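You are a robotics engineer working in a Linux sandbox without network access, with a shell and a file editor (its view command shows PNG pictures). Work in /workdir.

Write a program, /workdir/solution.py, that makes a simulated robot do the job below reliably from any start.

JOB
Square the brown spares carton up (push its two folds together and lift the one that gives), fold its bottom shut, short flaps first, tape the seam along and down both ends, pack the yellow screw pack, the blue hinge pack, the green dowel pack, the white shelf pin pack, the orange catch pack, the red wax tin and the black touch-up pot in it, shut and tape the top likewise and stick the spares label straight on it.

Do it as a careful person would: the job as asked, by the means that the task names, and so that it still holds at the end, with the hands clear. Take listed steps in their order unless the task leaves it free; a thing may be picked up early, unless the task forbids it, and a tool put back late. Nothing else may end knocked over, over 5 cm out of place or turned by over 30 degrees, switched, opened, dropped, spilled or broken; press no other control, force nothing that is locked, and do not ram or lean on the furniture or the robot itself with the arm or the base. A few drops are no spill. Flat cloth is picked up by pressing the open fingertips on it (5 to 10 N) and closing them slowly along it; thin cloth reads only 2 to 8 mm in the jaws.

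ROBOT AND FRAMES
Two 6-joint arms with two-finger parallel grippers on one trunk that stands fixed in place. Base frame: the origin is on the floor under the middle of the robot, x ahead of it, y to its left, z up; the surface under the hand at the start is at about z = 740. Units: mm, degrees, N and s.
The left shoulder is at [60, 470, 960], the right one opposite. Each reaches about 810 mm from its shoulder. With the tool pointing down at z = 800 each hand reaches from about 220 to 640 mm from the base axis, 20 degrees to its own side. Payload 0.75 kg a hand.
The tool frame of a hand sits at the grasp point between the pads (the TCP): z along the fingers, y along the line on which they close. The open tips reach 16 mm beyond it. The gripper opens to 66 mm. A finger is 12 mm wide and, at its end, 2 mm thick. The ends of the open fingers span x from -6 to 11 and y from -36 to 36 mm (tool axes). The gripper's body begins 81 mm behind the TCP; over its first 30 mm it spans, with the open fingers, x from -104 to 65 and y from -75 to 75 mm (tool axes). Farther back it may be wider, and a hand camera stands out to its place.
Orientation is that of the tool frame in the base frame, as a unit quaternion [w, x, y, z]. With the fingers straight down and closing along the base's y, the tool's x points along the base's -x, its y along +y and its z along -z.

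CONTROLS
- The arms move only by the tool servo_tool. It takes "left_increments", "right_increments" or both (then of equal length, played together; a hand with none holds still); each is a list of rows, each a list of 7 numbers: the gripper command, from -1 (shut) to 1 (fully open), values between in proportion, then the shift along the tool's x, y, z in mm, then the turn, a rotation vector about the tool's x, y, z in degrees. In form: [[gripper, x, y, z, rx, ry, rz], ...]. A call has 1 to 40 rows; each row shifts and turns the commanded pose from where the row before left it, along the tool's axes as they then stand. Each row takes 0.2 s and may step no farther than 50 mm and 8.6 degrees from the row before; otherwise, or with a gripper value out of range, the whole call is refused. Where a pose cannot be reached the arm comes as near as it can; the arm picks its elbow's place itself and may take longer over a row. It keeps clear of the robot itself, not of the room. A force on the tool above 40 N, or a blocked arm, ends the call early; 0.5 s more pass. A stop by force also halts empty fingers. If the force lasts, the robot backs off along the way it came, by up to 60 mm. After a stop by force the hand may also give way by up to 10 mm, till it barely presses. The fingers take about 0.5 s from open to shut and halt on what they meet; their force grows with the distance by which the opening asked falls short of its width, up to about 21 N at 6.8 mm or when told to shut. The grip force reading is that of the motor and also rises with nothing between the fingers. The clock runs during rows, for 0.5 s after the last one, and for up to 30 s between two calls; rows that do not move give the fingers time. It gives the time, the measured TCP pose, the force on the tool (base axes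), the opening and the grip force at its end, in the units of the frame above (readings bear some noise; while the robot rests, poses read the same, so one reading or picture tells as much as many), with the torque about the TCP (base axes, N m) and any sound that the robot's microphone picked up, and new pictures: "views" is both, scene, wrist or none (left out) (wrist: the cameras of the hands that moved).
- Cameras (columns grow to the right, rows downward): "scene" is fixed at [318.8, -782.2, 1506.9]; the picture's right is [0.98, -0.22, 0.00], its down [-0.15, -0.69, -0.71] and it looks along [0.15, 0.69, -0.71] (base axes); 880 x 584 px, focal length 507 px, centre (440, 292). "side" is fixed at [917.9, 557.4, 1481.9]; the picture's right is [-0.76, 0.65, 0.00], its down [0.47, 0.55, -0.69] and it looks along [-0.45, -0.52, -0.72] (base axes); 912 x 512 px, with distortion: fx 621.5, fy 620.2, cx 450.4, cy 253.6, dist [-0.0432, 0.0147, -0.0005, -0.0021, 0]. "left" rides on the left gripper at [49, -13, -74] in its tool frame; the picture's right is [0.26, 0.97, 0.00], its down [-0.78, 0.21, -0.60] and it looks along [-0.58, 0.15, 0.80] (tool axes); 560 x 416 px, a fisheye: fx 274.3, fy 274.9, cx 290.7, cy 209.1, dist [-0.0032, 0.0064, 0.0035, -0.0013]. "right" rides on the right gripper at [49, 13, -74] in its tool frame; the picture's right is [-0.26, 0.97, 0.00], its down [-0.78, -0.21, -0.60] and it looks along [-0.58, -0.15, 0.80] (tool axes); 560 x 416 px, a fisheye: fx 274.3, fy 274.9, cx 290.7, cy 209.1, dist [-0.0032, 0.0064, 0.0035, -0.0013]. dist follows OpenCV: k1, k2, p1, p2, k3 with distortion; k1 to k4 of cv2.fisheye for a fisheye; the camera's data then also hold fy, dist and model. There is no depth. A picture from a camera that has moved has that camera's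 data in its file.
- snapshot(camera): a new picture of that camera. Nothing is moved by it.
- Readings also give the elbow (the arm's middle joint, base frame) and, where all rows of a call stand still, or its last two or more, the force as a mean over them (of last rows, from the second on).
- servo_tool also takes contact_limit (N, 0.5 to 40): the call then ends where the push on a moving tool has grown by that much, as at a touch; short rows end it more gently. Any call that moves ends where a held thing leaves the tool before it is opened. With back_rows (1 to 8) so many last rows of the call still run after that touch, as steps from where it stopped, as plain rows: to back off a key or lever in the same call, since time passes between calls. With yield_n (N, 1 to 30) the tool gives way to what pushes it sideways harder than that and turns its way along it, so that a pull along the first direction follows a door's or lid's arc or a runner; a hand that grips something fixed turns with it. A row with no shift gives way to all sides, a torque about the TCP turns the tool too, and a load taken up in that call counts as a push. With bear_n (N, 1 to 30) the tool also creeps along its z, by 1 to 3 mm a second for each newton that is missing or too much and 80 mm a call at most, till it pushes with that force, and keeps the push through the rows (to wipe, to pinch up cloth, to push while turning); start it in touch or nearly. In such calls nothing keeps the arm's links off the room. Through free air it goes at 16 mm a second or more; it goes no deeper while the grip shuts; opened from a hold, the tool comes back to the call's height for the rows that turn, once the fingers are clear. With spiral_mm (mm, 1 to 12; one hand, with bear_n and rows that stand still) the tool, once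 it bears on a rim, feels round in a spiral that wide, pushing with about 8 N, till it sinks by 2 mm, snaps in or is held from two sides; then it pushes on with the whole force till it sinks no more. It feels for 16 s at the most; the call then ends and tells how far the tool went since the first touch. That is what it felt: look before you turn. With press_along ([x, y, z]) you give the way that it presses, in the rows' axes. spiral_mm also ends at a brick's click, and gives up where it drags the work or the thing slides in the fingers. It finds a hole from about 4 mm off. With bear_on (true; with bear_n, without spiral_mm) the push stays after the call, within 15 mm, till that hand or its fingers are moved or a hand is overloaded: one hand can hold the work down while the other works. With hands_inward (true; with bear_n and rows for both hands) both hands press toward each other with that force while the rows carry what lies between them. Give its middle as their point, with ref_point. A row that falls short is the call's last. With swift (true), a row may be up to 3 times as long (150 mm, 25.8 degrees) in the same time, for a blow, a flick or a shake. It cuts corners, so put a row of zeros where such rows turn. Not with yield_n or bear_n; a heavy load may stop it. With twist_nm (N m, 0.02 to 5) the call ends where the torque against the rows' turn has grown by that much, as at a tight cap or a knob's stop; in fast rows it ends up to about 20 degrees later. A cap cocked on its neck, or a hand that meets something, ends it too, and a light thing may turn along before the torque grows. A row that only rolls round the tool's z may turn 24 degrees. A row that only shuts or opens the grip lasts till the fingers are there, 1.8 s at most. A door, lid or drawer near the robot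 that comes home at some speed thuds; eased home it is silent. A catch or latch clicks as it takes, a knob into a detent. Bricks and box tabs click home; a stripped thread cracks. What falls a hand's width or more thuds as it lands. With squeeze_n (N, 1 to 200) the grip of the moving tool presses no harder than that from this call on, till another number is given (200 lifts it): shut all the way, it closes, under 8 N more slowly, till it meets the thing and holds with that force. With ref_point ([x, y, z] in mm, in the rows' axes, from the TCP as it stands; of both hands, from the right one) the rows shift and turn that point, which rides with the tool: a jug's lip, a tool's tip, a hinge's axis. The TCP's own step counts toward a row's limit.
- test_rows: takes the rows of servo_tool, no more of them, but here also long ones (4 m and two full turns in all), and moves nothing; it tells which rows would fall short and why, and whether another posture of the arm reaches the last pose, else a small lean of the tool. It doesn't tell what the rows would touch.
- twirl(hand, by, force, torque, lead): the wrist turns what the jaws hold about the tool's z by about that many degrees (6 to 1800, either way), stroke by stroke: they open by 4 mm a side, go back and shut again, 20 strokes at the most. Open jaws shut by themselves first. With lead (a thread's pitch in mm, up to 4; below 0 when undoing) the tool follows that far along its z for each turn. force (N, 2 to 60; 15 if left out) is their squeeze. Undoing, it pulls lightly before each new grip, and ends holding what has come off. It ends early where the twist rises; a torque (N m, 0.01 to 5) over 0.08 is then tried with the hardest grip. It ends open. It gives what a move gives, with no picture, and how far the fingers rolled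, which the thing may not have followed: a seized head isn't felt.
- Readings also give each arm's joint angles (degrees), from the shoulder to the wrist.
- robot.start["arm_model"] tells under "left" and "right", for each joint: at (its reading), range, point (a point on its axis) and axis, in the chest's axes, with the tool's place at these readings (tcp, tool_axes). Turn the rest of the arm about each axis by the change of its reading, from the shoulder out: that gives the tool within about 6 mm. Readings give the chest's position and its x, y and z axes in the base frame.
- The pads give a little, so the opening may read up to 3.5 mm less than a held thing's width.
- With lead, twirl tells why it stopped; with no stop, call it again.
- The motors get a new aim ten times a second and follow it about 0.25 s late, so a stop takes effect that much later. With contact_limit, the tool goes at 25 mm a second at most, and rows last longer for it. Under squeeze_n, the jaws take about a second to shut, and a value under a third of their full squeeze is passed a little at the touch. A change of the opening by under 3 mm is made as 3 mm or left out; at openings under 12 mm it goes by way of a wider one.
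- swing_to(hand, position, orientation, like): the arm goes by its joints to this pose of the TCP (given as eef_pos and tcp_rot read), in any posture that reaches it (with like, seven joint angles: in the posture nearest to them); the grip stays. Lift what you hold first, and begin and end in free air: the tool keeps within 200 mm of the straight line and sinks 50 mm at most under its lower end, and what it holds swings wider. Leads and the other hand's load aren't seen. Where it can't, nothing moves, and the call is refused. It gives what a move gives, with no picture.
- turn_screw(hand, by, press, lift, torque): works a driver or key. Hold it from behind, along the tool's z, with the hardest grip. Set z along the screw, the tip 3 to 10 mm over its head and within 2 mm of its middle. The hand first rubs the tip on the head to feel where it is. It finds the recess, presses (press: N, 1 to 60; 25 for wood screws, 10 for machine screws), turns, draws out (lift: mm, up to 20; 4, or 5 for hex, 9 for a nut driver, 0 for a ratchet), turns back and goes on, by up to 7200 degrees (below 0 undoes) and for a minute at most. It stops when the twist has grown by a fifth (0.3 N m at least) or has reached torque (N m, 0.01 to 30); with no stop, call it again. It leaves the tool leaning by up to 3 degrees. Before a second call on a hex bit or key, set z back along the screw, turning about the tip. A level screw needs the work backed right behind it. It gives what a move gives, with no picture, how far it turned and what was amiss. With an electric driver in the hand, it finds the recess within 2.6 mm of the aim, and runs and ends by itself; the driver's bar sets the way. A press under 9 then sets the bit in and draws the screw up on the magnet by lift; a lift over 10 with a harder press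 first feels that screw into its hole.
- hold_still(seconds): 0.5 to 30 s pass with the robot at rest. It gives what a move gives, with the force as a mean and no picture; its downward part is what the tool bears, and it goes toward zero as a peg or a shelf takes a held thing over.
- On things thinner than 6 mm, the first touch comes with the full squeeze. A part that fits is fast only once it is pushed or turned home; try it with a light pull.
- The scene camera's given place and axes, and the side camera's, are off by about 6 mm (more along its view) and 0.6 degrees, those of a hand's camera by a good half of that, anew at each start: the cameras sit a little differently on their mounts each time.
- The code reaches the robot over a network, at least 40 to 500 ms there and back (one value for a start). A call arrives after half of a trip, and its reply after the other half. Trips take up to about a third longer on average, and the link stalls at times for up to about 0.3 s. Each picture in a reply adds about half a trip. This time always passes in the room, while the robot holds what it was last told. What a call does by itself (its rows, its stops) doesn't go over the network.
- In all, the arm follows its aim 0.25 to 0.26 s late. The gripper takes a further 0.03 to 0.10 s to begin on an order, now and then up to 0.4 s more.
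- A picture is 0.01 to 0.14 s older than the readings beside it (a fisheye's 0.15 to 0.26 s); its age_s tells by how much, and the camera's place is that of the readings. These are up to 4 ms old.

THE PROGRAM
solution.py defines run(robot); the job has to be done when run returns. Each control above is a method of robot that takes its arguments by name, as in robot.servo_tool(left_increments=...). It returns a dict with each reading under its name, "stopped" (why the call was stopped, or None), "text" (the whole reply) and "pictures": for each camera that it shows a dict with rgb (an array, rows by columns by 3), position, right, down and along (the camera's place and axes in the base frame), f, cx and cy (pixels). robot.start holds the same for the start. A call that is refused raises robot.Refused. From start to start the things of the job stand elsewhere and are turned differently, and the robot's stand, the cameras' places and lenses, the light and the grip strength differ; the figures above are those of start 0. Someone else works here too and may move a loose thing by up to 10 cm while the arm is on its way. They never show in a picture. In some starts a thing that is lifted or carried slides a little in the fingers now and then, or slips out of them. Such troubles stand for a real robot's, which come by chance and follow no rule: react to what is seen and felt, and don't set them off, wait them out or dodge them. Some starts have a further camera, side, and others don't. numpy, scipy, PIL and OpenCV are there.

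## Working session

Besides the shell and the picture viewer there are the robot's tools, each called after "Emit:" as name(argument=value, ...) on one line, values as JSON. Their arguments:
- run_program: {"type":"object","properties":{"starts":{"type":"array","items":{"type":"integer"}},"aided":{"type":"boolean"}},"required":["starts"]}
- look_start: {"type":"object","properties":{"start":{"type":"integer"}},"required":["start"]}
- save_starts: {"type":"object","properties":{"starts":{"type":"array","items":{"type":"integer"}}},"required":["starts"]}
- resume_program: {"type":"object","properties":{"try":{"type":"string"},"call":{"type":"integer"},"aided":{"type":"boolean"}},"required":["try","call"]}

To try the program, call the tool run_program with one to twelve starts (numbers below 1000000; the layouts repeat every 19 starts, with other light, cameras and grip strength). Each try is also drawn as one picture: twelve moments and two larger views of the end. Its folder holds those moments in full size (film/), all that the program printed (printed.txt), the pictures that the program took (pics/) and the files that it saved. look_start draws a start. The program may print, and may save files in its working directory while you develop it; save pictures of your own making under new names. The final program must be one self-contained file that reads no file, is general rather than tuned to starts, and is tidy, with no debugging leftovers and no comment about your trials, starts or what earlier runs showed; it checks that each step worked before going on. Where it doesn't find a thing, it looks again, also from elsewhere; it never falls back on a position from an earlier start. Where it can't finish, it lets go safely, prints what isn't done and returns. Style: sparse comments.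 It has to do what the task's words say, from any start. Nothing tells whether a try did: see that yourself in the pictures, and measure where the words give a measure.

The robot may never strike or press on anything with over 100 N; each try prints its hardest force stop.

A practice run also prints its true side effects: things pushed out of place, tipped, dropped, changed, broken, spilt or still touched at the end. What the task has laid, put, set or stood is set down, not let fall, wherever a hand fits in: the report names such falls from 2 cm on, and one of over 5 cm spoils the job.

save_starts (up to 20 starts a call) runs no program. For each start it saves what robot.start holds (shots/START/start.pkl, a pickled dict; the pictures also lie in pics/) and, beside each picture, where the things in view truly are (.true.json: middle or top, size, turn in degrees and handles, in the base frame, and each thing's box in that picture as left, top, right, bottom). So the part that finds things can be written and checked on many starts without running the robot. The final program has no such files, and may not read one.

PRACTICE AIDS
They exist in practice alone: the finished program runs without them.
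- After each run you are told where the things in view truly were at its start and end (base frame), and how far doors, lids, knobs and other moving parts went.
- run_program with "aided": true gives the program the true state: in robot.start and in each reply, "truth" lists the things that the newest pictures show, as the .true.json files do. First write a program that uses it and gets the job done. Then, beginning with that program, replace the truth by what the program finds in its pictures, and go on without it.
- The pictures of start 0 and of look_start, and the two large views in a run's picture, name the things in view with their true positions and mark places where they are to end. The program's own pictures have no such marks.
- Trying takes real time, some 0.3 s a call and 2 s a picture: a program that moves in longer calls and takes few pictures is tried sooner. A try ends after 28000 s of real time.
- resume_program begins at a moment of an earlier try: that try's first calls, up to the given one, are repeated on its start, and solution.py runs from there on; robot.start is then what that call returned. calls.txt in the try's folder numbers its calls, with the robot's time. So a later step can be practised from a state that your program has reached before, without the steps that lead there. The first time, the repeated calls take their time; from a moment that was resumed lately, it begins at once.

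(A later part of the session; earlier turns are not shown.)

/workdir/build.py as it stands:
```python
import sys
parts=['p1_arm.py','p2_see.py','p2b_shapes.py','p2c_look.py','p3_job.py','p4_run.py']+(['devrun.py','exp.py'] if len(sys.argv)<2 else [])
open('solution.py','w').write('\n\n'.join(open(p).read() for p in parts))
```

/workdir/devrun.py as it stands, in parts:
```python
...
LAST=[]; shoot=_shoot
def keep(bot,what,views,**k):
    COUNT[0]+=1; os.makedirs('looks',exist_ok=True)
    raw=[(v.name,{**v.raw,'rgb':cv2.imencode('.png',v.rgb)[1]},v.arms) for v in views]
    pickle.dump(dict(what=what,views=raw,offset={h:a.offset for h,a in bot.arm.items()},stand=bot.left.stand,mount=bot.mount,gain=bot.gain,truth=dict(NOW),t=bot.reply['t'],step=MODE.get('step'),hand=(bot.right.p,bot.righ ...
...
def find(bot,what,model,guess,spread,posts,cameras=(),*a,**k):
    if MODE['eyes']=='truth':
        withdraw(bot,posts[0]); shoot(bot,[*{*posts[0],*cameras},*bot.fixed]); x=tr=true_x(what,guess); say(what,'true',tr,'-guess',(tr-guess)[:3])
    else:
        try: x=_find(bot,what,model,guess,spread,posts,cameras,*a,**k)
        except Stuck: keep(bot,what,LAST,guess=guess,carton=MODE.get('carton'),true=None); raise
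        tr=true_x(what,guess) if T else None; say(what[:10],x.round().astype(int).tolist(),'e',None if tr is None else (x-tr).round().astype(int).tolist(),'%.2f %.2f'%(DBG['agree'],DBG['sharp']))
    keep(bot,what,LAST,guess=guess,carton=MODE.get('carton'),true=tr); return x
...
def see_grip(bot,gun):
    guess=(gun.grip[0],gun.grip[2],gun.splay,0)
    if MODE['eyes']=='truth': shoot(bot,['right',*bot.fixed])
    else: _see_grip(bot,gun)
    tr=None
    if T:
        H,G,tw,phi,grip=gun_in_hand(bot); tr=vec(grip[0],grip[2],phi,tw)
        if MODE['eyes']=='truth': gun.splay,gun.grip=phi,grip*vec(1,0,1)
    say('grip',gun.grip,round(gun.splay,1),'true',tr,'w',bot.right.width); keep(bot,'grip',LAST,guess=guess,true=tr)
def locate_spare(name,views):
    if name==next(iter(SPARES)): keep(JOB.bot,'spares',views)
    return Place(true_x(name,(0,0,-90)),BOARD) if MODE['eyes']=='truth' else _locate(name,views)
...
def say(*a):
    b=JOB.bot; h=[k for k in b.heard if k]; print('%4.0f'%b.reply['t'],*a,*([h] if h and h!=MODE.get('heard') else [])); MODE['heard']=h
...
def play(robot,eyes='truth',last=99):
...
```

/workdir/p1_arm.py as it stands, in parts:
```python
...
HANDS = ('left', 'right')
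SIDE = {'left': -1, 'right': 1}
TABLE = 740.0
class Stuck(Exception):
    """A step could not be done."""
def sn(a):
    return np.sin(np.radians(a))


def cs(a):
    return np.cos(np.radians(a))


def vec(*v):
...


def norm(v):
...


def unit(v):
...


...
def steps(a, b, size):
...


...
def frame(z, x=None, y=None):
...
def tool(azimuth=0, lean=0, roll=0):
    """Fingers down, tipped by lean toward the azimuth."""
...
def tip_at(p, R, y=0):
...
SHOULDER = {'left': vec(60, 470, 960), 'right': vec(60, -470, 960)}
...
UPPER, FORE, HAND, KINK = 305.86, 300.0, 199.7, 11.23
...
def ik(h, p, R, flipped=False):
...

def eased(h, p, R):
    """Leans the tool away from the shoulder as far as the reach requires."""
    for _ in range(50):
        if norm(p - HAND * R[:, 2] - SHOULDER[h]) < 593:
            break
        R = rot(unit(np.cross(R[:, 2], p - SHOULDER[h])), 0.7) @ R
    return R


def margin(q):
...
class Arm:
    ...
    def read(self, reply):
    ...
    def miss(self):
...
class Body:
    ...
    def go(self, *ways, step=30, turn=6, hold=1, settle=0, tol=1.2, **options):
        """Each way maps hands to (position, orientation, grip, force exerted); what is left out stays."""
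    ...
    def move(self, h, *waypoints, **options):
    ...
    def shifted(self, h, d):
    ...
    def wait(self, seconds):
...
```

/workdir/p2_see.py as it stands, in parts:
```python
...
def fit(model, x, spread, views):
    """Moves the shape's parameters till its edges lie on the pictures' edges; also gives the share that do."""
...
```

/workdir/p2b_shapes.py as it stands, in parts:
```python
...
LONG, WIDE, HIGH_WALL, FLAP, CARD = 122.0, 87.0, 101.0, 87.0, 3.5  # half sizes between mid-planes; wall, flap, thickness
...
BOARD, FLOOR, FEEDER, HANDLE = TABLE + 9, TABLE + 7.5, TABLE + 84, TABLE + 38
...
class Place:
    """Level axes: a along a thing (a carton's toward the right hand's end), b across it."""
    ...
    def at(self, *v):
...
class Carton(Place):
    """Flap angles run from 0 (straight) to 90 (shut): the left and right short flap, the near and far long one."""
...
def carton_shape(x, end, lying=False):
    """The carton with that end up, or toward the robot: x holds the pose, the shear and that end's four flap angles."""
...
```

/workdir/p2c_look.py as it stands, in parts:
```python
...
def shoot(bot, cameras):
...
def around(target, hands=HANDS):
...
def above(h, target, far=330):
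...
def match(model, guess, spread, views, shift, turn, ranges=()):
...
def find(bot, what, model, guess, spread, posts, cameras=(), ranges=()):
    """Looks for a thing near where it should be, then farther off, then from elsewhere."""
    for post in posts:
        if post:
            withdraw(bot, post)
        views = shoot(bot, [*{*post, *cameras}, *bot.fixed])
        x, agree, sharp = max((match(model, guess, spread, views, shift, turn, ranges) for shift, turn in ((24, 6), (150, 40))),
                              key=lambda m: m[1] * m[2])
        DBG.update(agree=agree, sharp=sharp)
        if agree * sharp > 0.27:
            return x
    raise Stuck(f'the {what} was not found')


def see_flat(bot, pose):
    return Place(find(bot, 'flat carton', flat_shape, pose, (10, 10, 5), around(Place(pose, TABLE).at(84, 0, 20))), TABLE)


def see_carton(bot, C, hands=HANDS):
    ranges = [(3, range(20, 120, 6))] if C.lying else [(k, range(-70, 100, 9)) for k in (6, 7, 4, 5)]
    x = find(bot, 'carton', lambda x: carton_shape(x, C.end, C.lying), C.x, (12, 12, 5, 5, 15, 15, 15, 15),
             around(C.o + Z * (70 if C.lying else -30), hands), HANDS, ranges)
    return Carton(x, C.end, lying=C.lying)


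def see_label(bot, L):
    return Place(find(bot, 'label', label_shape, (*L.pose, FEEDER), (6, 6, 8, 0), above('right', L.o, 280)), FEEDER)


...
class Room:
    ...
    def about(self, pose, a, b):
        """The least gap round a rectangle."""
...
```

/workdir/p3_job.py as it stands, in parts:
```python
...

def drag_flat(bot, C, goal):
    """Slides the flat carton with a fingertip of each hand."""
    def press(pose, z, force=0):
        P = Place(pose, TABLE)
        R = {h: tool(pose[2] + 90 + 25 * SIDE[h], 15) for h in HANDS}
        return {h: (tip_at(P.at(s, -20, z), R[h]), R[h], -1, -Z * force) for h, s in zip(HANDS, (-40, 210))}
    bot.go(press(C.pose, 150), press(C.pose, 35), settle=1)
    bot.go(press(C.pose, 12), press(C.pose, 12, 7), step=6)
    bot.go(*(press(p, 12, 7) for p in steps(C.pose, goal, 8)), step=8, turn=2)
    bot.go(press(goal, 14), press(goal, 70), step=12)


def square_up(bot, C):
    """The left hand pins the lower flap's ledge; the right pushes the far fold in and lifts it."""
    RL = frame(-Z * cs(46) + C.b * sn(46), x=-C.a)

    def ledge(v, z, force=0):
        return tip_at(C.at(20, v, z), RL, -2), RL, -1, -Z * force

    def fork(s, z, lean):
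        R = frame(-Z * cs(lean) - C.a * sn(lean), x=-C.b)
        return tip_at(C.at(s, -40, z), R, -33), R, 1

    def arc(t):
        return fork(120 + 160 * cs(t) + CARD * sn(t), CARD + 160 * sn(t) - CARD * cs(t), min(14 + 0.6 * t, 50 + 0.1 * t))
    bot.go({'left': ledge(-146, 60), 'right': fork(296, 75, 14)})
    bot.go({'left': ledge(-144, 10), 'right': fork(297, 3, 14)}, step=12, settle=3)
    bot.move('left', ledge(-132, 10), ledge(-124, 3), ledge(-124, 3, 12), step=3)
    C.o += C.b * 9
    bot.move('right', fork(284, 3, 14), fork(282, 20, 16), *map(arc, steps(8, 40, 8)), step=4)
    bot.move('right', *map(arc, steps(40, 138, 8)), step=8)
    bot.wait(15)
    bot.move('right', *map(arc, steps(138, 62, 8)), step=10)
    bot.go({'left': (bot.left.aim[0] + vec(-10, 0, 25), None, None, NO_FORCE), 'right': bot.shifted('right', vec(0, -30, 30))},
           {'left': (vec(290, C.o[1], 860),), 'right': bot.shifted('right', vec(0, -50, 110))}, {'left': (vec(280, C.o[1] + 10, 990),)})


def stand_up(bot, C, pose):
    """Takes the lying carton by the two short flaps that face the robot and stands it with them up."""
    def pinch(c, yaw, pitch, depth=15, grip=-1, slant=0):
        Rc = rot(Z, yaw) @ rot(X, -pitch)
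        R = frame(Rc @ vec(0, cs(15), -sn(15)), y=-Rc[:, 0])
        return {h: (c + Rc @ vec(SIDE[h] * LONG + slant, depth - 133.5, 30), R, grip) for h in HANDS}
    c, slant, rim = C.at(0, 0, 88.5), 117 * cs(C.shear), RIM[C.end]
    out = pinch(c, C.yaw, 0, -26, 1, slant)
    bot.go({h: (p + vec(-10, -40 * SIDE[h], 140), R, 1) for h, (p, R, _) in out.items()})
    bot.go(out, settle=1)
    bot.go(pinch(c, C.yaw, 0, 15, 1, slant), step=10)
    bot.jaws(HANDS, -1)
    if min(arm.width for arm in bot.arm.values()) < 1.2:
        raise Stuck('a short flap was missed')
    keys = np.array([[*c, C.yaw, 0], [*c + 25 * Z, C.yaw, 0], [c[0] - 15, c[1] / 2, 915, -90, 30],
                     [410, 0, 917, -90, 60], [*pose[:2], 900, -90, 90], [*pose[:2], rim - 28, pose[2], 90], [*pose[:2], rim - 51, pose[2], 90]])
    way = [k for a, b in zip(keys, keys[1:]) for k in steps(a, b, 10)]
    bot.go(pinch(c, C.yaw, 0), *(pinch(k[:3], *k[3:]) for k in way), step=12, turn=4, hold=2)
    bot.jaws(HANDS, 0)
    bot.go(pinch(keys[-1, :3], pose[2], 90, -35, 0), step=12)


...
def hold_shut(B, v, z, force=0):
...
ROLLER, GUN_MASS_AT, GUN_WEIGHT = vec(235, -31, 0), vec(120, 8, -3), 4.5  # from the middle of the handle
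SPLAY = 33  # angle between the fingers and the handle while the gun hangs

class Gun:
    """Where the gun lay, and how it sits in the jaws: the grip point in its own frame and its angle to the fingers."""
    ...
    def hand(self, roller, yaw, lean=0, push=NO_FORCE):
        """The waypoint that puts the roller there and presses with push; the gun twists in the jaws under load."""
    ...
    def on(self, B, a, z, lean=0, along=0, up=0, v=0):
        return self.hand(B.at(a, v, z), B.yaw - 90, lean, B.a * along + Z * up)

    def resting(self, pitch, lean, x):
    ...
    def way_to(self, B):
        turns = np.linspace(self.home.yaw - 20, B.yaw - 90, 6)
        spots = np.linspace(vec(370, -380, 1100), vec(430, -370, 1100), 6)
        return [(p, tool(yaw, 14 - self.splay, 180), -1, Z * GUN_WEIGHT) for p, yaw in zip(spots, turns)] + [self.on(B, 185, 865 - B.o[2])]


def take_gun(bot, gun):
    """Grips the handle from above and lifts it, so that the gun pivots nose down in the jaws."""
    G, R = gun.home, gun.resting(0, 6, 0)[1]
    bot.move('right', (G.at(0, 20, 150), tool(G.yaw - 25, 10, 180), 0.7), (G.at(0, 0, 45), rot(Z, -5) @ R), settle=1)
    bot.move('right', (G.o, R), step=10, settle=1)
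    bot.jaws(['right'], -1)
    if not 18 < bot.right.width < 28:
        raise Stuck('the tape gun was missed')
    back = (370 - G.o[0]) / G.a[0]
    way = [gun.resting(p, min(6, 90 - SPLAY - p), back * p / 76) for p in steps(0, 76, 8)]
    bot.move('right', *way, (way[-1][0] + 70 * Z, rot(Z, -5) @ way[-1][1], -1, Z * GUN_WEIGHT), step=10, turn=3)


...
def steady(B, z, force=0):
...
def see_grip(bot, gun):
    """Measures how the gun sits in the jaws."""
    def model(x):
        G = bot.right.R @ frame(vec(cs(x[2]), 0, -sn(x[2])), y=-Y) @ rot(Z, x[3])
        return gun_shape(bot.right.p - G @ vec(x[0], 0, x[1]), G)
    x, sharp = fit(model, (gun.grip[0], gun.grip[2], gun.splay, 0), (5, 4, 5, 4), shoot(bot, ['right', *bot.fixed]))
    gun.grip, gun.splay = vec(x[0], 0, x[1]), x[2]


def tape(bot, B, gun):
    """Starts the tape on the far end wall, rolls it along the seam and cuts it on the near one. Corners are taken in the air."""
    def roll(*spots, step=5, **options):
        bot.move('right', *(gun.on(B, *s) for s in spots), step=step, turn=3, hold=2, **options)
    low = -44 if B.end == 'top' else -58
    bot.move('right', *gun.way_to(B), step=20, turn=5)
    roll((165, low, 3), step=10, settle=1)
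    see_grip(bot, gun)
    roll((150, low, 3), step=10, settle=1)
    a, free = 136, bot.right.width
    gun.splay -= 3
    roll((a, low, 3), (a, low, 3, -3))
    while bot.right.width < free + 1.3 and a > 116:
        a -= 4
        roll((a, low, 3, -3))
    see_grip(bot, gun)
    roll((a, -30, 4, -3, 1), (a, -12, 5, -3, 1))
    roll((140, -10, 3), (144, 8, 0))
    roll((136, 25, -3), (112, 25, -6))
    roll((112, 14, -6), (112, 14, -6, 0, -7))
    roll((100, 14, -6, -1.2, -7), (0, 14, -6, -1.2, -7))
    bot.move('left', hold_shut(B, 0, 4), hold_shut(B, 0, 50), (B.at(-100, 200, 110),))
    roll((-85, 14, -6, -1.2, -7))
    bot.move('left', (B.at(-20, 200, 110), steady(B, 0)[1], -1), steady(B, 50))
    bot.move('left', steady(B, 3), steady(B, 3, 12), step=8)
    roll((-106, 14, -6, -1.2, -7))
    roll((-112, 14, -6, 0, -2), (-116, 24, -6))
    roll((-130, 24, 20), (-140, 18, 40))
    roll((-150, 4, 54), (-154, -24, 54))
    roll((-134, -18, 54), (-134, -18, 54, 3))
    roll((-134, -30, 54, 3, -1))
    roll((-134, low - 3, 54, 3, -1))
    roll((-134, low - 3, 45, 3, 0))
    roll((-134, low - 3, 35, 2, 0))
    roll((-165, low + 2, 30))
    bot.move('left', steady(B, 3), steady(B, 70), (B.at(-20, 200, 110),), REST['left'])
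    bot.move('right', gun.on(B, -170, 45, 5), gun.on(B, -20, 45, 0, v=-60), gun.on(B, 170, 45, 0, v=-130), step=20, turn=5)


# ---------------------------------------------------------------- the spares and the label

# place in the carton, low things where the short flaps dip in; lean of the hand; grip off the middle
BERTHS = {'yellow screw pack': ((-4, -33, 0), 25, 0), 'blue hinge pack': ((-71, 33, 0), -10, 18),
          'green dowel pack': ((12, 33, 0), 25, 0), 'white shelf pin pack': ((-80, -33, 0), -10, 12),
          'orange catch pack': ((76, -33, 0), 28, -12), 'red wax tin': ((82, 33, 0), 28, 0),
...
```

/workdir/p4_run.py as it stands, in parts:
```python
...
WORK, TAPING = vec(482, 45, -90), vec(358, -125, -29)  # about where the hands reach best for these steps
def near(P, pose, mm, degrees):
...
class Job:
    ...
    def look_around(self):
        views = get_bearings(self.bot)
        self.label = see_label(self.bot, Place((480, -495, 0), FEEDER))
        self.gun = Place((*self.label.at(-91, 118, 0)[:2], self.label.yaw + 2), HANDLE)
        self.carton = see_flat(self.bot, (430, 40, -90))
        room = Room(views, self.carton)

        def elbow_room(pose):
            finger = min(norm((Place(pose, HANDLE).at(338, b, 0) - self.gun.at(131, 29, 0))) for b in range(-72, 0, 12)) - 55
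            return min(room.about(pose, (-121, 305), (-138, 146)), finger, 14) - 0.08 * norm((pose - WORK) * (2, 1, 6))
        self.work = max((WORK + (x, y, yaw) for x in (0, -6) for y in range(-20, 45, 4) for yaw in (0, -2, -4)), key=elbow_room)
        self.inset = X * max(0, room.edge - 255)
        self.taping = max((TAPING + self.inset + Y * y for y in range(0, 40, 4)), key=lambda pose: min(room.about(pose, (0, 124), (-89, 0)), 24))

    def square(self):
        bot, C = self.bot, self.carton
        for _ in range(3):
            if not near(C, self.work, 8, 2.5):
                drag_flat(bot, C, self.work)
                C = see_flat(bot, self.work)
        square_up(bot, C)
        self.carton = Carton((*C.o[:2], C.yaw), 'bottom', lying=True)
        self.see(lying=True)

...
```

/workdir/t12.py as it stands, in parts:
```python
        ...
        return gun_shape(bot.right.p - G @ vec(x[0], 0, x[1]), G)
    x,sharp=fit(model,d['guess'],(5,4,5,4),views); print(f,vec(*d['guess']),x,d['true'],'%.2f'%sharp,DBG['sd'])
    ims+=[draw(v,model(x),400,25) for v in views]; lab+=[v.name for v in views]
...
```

View /workdir/v/a.png

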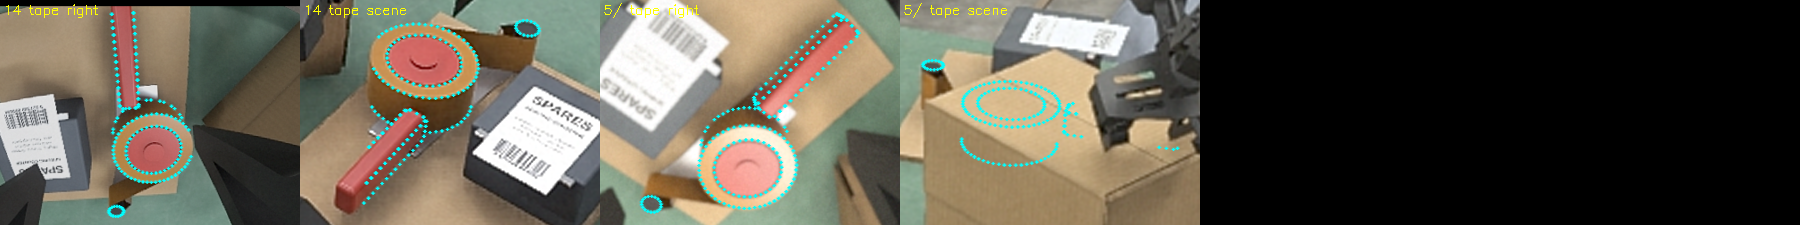

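```bash
cd /workdir && export OMP_NUM_THREADS=1 && cat dry.py | head -60; python - <<'E'
exec(open('vt.py').read()); exec(open('p3_job.py').read())
class A: offset=np.zeros(6)
pts=[(165,-58,3),(134,-12,5),(144,8,0),(136,25,-3),(108,25,-6),(108,25,0),(108,14,-6),(-106,14,-6),(-150,4,54),(-134,-61,54),(-165,-56,30)]
for pose in [(358,-125,-29),(358,-105,-29),(358,-105,-35),(405,-113,-29),(405,-113,-37),(380,-125,-33)]:
  for splay in (26,33,38):
    g=Gun(None,A); g.splay=splay; g.grip=vec(-10,0,-9); out=[]
    for end in('bottom','top'):
        B=Carton(pose,end); d=[];m=[]
        for s in pts:
            p,R=g.on(B,*s)[:2]; d.append(int(norm(p-HAND*R[:,2]-SHOULDER['right']))); m.append(margin(ik('right',p,R)))
        out.append((d if end=='bottom' else max(d),int(min(m)),int(np.argmin(m))))
    print(pose,splay,*out)
E
```

```text
"dry.py LAYOUTS [noise]: kinematic stand-in; prints joint margins and clearances per step (worst over layouts)"
from scipy.spatial.distance import cdist
import pickle,sys,os,numpy as np,lays,traceback
for _f in ['p1_arm.py','p2_see.py','p2b_shapes.py','p2c_look.py','p3_job.py','p4_run.py']: exec(compile(open(_f).read(),_f,'exec'))
np.set_printoptions(precision=0,suppress=True,linewidth=200)
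BODY=np.array([(x,y,z) for x in(-20,20) for y in(-75,-37,0,37,75) for z in(-70,-97)]+[(62,y,z) for y in(-25,25) for z in(-66,-88)]+[(x,y,z) for x in(-110,-70) for y in(-21,21) for z in(-95,-132)]+[(42*cs(a),42*sn(a),z) for a in range(0,360,45) for z in(-110,-170,-235)],float)
def fingers(w): return np.array([(x*(6+.38*d),s*(w/2+2+.38*d),16-d) for d in(0,15,30,45,64) for x in(-1,0,1) for s in(-1,1)])
def dist(P,o):
    v=(P-o[0])@rot(Z,o[2]); d=np.abs(v)-o[1] if o[3]=='b' else np.c_[np.hypot(v[:,0],v[:,1])-o[1][0],np.abs(v[:,2])-o[1][2]]
    return (np.linalg.norm(np.maximum(d,0),axis=1)+np.minimum(d.max(1),0)).min()
class Fake:
    class Refused(Exception): pass
    def __init__(s,n):
        s.start=pickle.load(open(f'shots/{n}/start.pkl','rb')); s.pose={h:[vec(*s.start[h+'_eef_pos']),Rotation.from_quat(np.roll(s.start[h+'_tcp_rot'],-1)).as_matrix()] for h in HANDS}; s.t=s.n=s.pics=0; s.fl={h:False for h in HANDS}; s.w=3; s.g={h:66 for h in HANDS}; s.log={}
        s.T=T={**lays.things(0),**lays.things(n)}; t=T['spares label']; s.L=L=Place((*t['centre'][:2],t['yaw']+90),FEEDER); s.G=G=Place((*L.at(-91,118,0)[:2],L.yaw+2),HANDLE)
        s.obs={'plat':(vec(0,0,500),vec(170,900,333),0,'b'),'roll':(G.at(131,29,0),vec(55,55,29),0,'c'),'nose':(G.at(205,-20,0),vec(42,22,30),G.yaw,'b'),'handle':(G.at(8,0,0),vec(64,12,14),G.yaw,'b'),'feeder':(L.at(28,0,-40),vec(60,59,38),L.yaw,'b'),'sheet':(vec(790,30,850),vec(100,220,130),0,'b'),'table':(vec(600,0,700),vec(385,900,40),0,'b')}
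        for k in SPARES: t=T[k]; s.obs[k.split()[0]]=(vec(*t['centre']),vec(*t['size'])/2,t['yaw'],'b' if 'pack' in k else 'c')
    def rep(s):
        r={'t':s.t,'stopped':None}; s.n+=1
        for h,(p,R) in s.pose.items():
            q=ik(h,p,R,s.fl[h]); r.update({h+'_eef_pos':p,h+'_tcp_rot':np.roll(Rotation.from_matrix(R).as_quat(),1),h+'_joint angles':np.insert(q*JOINT_SIGN[h],2,0),h+'_width':s.w})
        return r
    def note(s,k,v): s.log[k]=min(s.log.get(k,999),v)
    def servo_tool(s,**k):
        for i in range(max(len(k.get(h+'_increments',[])) for h in HANDS)):
            PP=[]
            for h in HANDS:
                r=k[h+'_increments'][i] if h+'_increments' in k else None
                if r:
                    assert norm(r[1:4])<50 and norm(r[4:])<8.6,(h,r)
                    p,R=s.pose[h]; s.pose[h]=[p+R@r[1:4],R@spin(r[4:])]; s.g[h]=33*(r[0]+1)
                p,R=s.pose[h]; B=p+BODY@R.T; P=np.vstack([B,p+fingers(s.g[h])@R.T]); PP.append(P)
                if r:
                    q=ik(h,p,R,s.fl[h]); m=np.r_[np.minimum(q-LOW,HIGH-q)]; s.note(h[0]+'q%d'%(m.argmin()+1),m.min()*2); s.note(h[0]+'sing',abs(q[4])*1.5)
                    for name,o in s.obs.items(): s.note(h[0]+':'+name,dist(B if name=='table' else P,o))
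            s.note('hands',cdist(*PP).min()); s.t+=0.2
        s.t+=0.5; return s.rep()
    def swing_to(s,hand,position,orientation,like): s.pose[hand]=[vec(*position),Rotation.from_quat(np.roll(orientation,-1)).as_matrix()]; s.fl[hand]=like[5]<0; return s.rep()
    def hold_still(s,seconds): s.t+=seconds; return s.rep()
def shoot(bot,cams): F.pics+=len(cams); return []
def balance(*a): pass
def calibrate(bot,v): return {k:999 for k in bot.mount}
class Room:
    def __init__(s,*a): s.edge=EDGE
    def about(s,pose,a,b): P=Place(pose,0); return min((P.at(u,v,0)-F.L.o)@F.L.b-205 for u in a for v in b)
def see_grip(bot,gun): pass
def locate_spare(name,v): t=F.T[name]; return Place((*t['centre'][:2],t['yaw']),BOARD)
def find(bot,what,model,guess,spread,posts,*a,**k):
    for post in posts[:1+ALT]+posts[:ALT]:
        if post: withdraw(bot,post)
    F.pics+=4; x=vec(*guess); F.w=22 if what=='tape gun' else 3
    if what in SPARES: F.w=SPARES[what][0][1]; F.obs.pop(what.split()[0],0)
    elif what=='label': x[:3]=F.L.pose
    elif what=='flat carton' and x[0]==430: t=F.T['brown spares carton']; x[:3]=*t['centre'][:2],t['yaw']
    elif 'carton' in what: x[:3]+=rng.uniform(-1,1,3)*NOISE*vec(1,1,.3)*(.4 if 'flat' in what else 1)
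    return x
NOISE=float(sys.argv[2]); ALT=int(os.environ.get('ALT',0)); W={}
for n in eval(sys.argv[1]):
    rng=np.random.default_rng(n); EDGE=(220,255,293)[n%3]; F=Fake(n); job=Job(F)
    for i,name in enumerate(STEPS):
(358, -125, -29) 26 ([562, 571, 604, 621, 616, 601, 609, 546, 584, 550, 537], -7, 3) (569, 24, 8)
(358, -125, -29) 33 ([542, 550, 583, 600, 595, 580, 588, 523, 561, 527, 514], 7, 3) (548, 32, 8)
(358, -125, -29) 38 ([527, 535, 568, 585, 580, 564, 573, 506, 545, 510, 497], 21, 3) (533, 34, 9)
(358, -105, -29) 26 ([569, 579, 611, 627, 623, 608, 616, 557, 601, 569, 554], -7, 2) (575, 23, 8)
(358, -105, -29) 33 ([548, 558, 590, 606, 601, 587, 594, 534, 579, 546, 531], -7, 3) (554, 28, 9)
(358, -105, -29) 38 ([533, 542, 574, 591, 586, 571, 578, 517, 562, 529, 514], 17, 3) (539, 31, 9)
(358, -105, -35) 26 ([554, 568, 596, 611, 607, 596, 600, 559, 639, 607, 584], -7, 3) (614, -7, 8)
(358, -105, -35) 33 ([532, 545, 574, 590, 585, 574, 578, 535, 616, 584, 562], -7, 8) (591, 17, 8)
(358, -105, -35) 38 ([516, 529, 558, 574, 569, 558, 562, 518, 600, 567, 545], 7, 8) (575, 22, 9)
(405, -113, -29) 26 ([601, 607, 641, 657, 653, 636, 646, 574, 583, 551, 545], -7, 1) (608, -7, 3)
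(405, -113, -29) 33 ([581, 586, 620, 637, 632, 615, 625, 551, 560, 527, 521], -7, 2) (588, 19, 3)
(405, -113, -29) 38 ([567, 571, 605, 622, 617, 599, 610, 534, 543, 510, 504], -7, 3) (573, 29, 3)
(405, -113, -37) 26 ([580, 591, 620, 636, 632, 619, 625, 576, 636, 604, 586], -7, 2) (610, -7, 8)
(405, -113, -37) 33 ([558, 569, 599, 614, 610, 597, 603, 552, 613, 581, 563], -7, 3) (587, 19, 8)
(405, -113, -37) 38 ([543, 553, 583, 598, 594, 581, 587, 535, 596, 564, 546], 9, 3) (570, 23, 9)
(380, -125, -33) 26 ([568, 578, 609, 626, 621, 607, 614, 557, 604, 571, 556], -7, 2) (577, 22, 8)
(380, -125, -33) 33 ([547, 556, 588, 605, 600, 585, 593, 533, 581, 548, 533], -1, 3) (554, 28, 9)
(380, -125, -33) 38 ([532, 541, 573, 589, 584, 570, 577, 516, 564, 531, 516], 18, 3) (537, 30, 9)
```

```bash
cd /workdir && export OMP_NUM_THREADS=1 && python - <<'E'
def sub(f,a,b):
    s=open(f).read(); assert s.count(a)==1,(f,a,s.count(a)); open(f,'w').write(s.replace(a,b))
f='p1_arm.py'
sub(f,'''def eased(h, p, R):''','''def stretch(h, p, R):
    return norm(p - HAND * R[:, 2] - SHOULDER[h])


def eased(h, p, R):''')
sub(f,"if norm(p - HAND * R[:, 2] - SHOULDER[h]) < 593:","if stretch(h, p, R) < 594:")
f='p2c_look.py'
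sub(f,"views = shoot(bot, [*{*post, *cameras}, *bot.fixed])","views = shoot(bot, {*post, *cameras})")
sub(f,"around(Place(pose, TABLE).at(84, 0, 20))), TABLE)","around(Place(pose, TABLE).at(84, 0, 20)), bot.fixed), TABLE)")
sub(f,"hands), HANDS, ranges)","hands), (*HANDS, *bot.fixed), ranges)")
sub(f,'''def see_label(bot, L):
    return Place(find(bot, 'label', label_shape, (*L.pose, FEEDER), (6, 6, 8, 0), above('right', L.o, 280)), FEEDER)
''','''def see_label(bot, L):
    return Place(find(bot, 'label', label_shape, (*L.pose, FEEDER), (6, 6, 8, 0), above('right', L.o, 280)), FEEDER)
''')
f='p3_job.py'
s=open(f).read()
a=s.index('def drag_flat'); b=s.index('def stand_up')
s=s[:a]+'''def drag_flat(bot, C, goal):
    """Slides the flat carton with a fingertip of each hand."""
    def press(pose, up=0, force=0, pull=0):
        way = {}
        for h, spot in zip(HANDS, ((-40, -20, 12), (210, -20, 15))):
            R, path = tool(pose[2] + 90 + 25 * SIDE[h], 15), Place(goal, TABLE).at(*spot) - C.at(*spot)
            way[h] = (tip_at(Place(pose, TABLE + up).at(*spot), R), R, -1, pull * unit(path) - Z * force)
        return way
    bot.go(press(C.pose, 140), press(C.pose, 25), settle=1)
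    bot.go(press(C.pose), press(C.pose, 0, 6), step=6)
    bot.go(*(press(p, 0, 6, 2.5) for p in steps(C.pose, goal, 8)), step=8, turn=2)
    bot.go(press(goal, 2), press(goal, 60), step=12)


def square_up(bot, C):
    """The left hand pins the lower flap's ledge, lightly or it would dig in; the right pushes the far fold in and lifts it."""
    RL = frame(-Z * cs(46) + C.b * sn(46), x=-C.a)

    def ledge(v, z, force=0):
        return tip_at(C.at(20, v, z), RL, -2), RL, -1, -Z * force

    def fork(s, z, lean):
        R = frame(-Z * cs(lean) - C.a * sn(lean), x=-C.b)
        return tip_at(C.at(s, -40, z), R, -33), R, 1

    def arc(t):
        return fork(120 + 160 * cs(t) + CARD * sn(t), CARD + 160 * sn(t) - CARD * cs(t), min(14 + 0.6 * t, 50 + 0.1 * t))
    bot.go({'left': ledge(-148, 60), 'right': fork(296, 75, 14)})
    bot.go({'left': ledge(-146, 7), 'right': fork(297, 3.5, 14)}, step=12, settle=3)
    bot.move('left', ledge(-131, 6.5), ledge(-126, 4), ledge(-126, 3.5, 6), step=3)
    C = Place((*C.at(0, 8, 0)[:2], C.yaw), TABLE)
    bot.move('right', fork(284, 3.5, 14), fork(282, 20, 16), *map(arc, steps(8, 32, 8)), step=4)
    gives = opens(bot, C)
    if gives:
        bot.move('right', *map(arc, steps(32, 138, 8)), step=8)
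        bot.wait(15)
    bot.move('right', *map(arc, steps(138, 62, 8) if gives else steps(32, 0, 8)), step=10)
    bot.move('left', ledge(-134, 4), ledge(-146, 12), step=4)
    bot.go({'left': ledge(-150, 35), 'right': bot.shifted('right', vec(0, -12, 30))},
           {'left': (vec(290, C.o[1], 860),), 'right': bot.shifted('right', vec(0, -50, 110))}, {'left': (vec(280, C.o[1] + 10, 990),)})
    return gives


def opens(bot, C):
    views = shoot(bot, [*HANDS, *bot.fixed])
    return fit(lambda x: carton_shape(x, 'bottom', True), (*C.pose, 30, 0, 0, 0, 0), (6, 6, 3, 6, 0, 0, 0, 0), views)[1] > 0.0


'''+s[b:]
open(f,'w').write(s)
sub(f,"SPLAY = 33 ","SPLAY = 38 ")
sub(f,'''        return self.hand(B.at(a, v, z), B.yaw - 90, lean, B.a * along + Z * up)
''','''        """The roller at a place on the carton, the lean changed as far as the reach requires."""
        ways = [self.hand(B.at(a, v, z), B.yaw - 90, lean + k, B.a * along + Z * up) for k in (range(16) if a > 0 else range(0, -6, -1))]
        return next((w for w in ways if stretch('right', *w[:2]) < 588), ways[-1])
''')
sub(f,"back * p / 76) for p in steps(0, 76, 8)]","back * p / 74) for p in steps(0, 74, 8)]")
sub(f,"tool(yaw, 14 - self.splay, 180)","tool(yaw, 16 - self.splay, 180)")
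sub(f,"shoot(bot, ['right', *bot.fixed]))\n    gun.grip","shoot(bot, ['right', *bot.fixed]))\n    gun.grip")
s=open(f).read()
a=s.index("    low = -44 if B.end"); b=s.index("    bot.move('left', steady(B, 3), steady(B, 70)")
s=s[:a]+'''    low = -44 if B.end == 'top' else -58
    bot.move('right', *gun.way_to(B), step=20, turn=5)
    for push in (3, 4, 5):
        roll((160, low, 3), step=10, settle=1)
        see_grip(bot, gun)
        roll((148, low, 3), step=10, settle=1)
        a, free, bot.heard = 135, bot.right.width, []
        gun.splay -= 2
        roll((a, low, 3), (a, low, 3, -push))
        while bot.right.width < free + 0.8 and a > 120:
            a -= 4
            roll((a, low, 3, -push))
        roll((a, low + 10, 3, -push, 1))
        roll((a, low + 20, 4, -push, 1))
        roll((a, -12, 5, -push, 1))
        roll((140, -10, 5))
        if 'rip' in bot.heard:
            break
    else:
        raise Stuck('the tape did not stick')
    roll((144, 6, 7))
    see_grip(bot, gun)
    roll((134, 23, 7), (108, 23, 2), settle=1)
    roll((108, 14, 0), (108, 14, 0, 0, -7))
    if bot.right.miss[2] < -8:
        raise Stuck('the roller missed the top of the carton')
    roll((96, 14, -1, -1.2, -7), (0, 14, -4, -1.2, -7))
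    bot.move('left', hold_shut(B, 0, 4), hold_shut(B, 0, 50), (B.at(-100, 200, 110),))
    roll((-85, 14, -6, -1.2, -7))
    bot.move('left', (B.at(-20, 200, 110), steady(B, 0)[1], -1), steady(B, 50))
    bot.move('left', steady(B, 3), steady(B, 3, 12), step=8)
    roll((-106, 14, -6, -1.2, -7))
    roll((-112, 14, -6, 0, -2), (-116, 24, -6))
    see_grip(bot, gun)
    roll((-130, 24, 18), (-142, 16, 34))
    roll((-152, 0, 46), (-154, -24, 53))
    roll((-134, -18, 53), (-134, -18, 53, 3))
    roll((-134, -30, 53, 3, -1))
    roll((-134, low - 3, 53, 3, -1))
    roll((-134, low - 3, 45, 3, 0))
    roll((-134, low - 3, 35, 2, 0))
    roll((-165, low + 2, 30))
'''+s[b:]
open(f,'w').write(s)
f='p4_run.py'
sub(f,'''        self.taping = max((TAPING + self.inset + Y * y for y in range(0, 40, 4)), key=lambda pose: min(room.about(pose, (0, 124), (-89, 0)), 24))
''','''        x = max(0, room.edge - 270)
        self.taping = max((TAPING + (x, y, -x / 7) for y in range(-8, 40, 4)), key=lambda pose: min(room.about(pose, (0, 124), (-89, 0)), 16))
''')
sub(f,'''        for _ in range(3):
            if not near(C, self.work, 8, 2.5):
                drag_flat(bot, C, self.work)
                C = see_flat(bot, self.work)
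        square_up(bot, C)
        self.carton = Carton((*C.o[:2], C.yaw), 'bottom', lying=True)
''','''        for _ in range(3):
            if not near(C, self.work, 10, 3):
                drag_flat(bot, C, self.work)
                C = see_flat(bot, self.work)
        square_up(bot, C)
        self.carton = Carton((*C.at(0, 8, 0)[:2], C.yaw), 'bottom', lying=True)
''')
f='devrun.py'
sub(f,"def locate_spare(name,views):","""_opens=opens
def opens(bot,C):
    r=_opens(bot,C); keep(bot,'opens',LAST,guess=C.pose); sh=T['right wall']['now'] if T else 30; say('opens',r,'true',sh,'tip',bot.left.p+bot.left.R@vec(0,-2,16)); return sh>20
def locate_spare(name,views):""")
sub(f,"vec(*d['guess'])" if False else "    say('grip',gun.grip,round(gun.splay,1),'true',tr,'w',bot.right.width)","    say('grip',gun.grip[::2],round(gun.splay,1),tr,bot.right.width)")
sub('dry.py',"def see_grip(bot,gun): pass","def see_grip(bot,gun): bot.heard.append('rip'); gun.splay=max(gun.splay,int(os.environ.get('SP',33)))\ndef opens(bot,C): return True")
sub('dry.py',"r={'t':s.t,'stopped':None}","r={'t':s.t,'stopped':None,'heard':'rip'}")
sub('dry.py',"gun.splay=max(gun.splay,int(os.environ.get('SP',33)))","gun.splay=int(os.environ.get('SP',33))")
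E
cat > tr.py <<'E'
"tr.py RUN_startS t0 t1 [func regex]: compact trace"
import sys,re
on=False
for l in open(f'runs/{sys.argv[1]}/trace.txt'):
    l=l.rstrip()
    if l[0]!=' ':
        m=re.match(r'(\S+) (\S+) (.*?) \| (.*)',l); t=float(m[1]); on=float(sys.argv[2])<=t<=float(sys.argv[3]) and (len(sys.argv)<5 or re.match(sys.argv[4],m[2]))
        if on: s='\n%.0f %s %s'%(t,re.sub(r"bot\.|'|move|\(|\)|,|\*",'',m[3])[:26],re.sub(r' F \[.*?\]','',m[4]) if 'F' not in sys.argv else m[4])
    elif on: s=' '+re.sub(r"\[\(.*\)\]",lambda m:' '.join(re.findall(r"(-?\d+)\)",m[0])) if 'A' in sys.argv else '',l).replace('carton','C').replace('roller','R').replace('grip','g').replace('twist','tw')
    if on: print(re.sub(r'-?\d+\.\d*(?=[ \]])(?=[^\[]*\])',lambda m:'%.0f'%float(m[0]),re.sub(r' +',' ',s)).replace('[ ','[').replace(' ]',']').replace('miss ','m'),end='')
print()
E
python dry.py "list(range(19))" 0 2>&1 | tail -20
```

```text
14 t391 calls114 pics58; 15 220 15 tape the roller missed the top of the carton [('tape', 307)]
15 t1006 calls329 pics134; 16 255 15 tape the roller missed the top of the carton [('tape', 307)]
16 t998 calls327 pics134; 17 293 15 tape the roller missed the top of the carton [('tape', 307)]
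17 t1002 calls331 pics134; 18 220 15 tape the roller missed the top of the carton [('tape', 307)]
18 t1003 calls328 pics134; 
0 look_around
1 square l:plat=14@2 l:table=0@5 r:roll=10@0
2 stand
3 short_flaps
4 to_taping rq5=13@5
5 long_flaps rq5=13@5
6 tape rq5=13@5 r:handle=-12@0 rq6=9@3
7 slide
8 lay_down r:roll=8@2
9 stand_again
10 spread
11 pack l:plat=7@4 l:sheet=-3@7 l:green=8@3 l:white=13@1 l:black=15@0 lq2=7@2
12 short_flaps
13 to_taping
14 long_flaps
```

```bash
cd /workdir && export OMP_NUM_THREADS=1 && sed -i 's/^def balance(\*a): pass/def balance(*a): pass\nArm.miss=np.zeros(3)/' dry.py && python dry.py "[0,2,3,5,7,9,14,17]" 0 2>&1 | tail -22 | cut -c1-200; SP=28 python dry.py "[2,5,14]" 0 2>&1 | grep -i "tape" | cut -c1-200
```

```text
0 t1142 calls326 pics149; 2 t1132 calls327 pics149; 3 t1135 calls324 pics149; 5 t1134 calls325 pics149; 7 t1136 calls328 pics149; 9 t1135 calls324 pics149; 14 t1139 calls327 pics149; 17 t1129 calls325
0 look_around
1 square l:table=8@0 r:roll=13@2
2 stand
3 short_flaps
4 to_taping rq5=13@5
5 long_flaps rq5=13@5 hands=11@0
6 tape rq5=13@5 r:handle=-12@0 rq6=9@3
7 slide
8 lay_down r:roll=8@2
9 stand_again
10 spread
11 pack l:sheet=-3@7 l:green=13@9 l:white=12@14 l:black=14@2 lq2=9@2
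12 short_flaps
13 to_taping
14 long_flaps hands=12@0
15 tape r:handle=-12@0 rq6=9@3
16 stick rq5=14@14 r:feeder=9@0 hands=6@5 rq3=15@14 lq2=15@5
17 finish
6 tape rq5=13@5 r:handle=-12@2 rq6=9@5
15 tape r:handle=-12@2 rq6=9@5
```

```bash
cd /workdir && cat > exp.py <<'E'
def run(robot):
    FILM.update(square_up=['side','scene'],tape=['side','scene'],lay_label=['side','scene'])
    play(robot,'eyes')
E
python build.py
```

```text
(no output)
```

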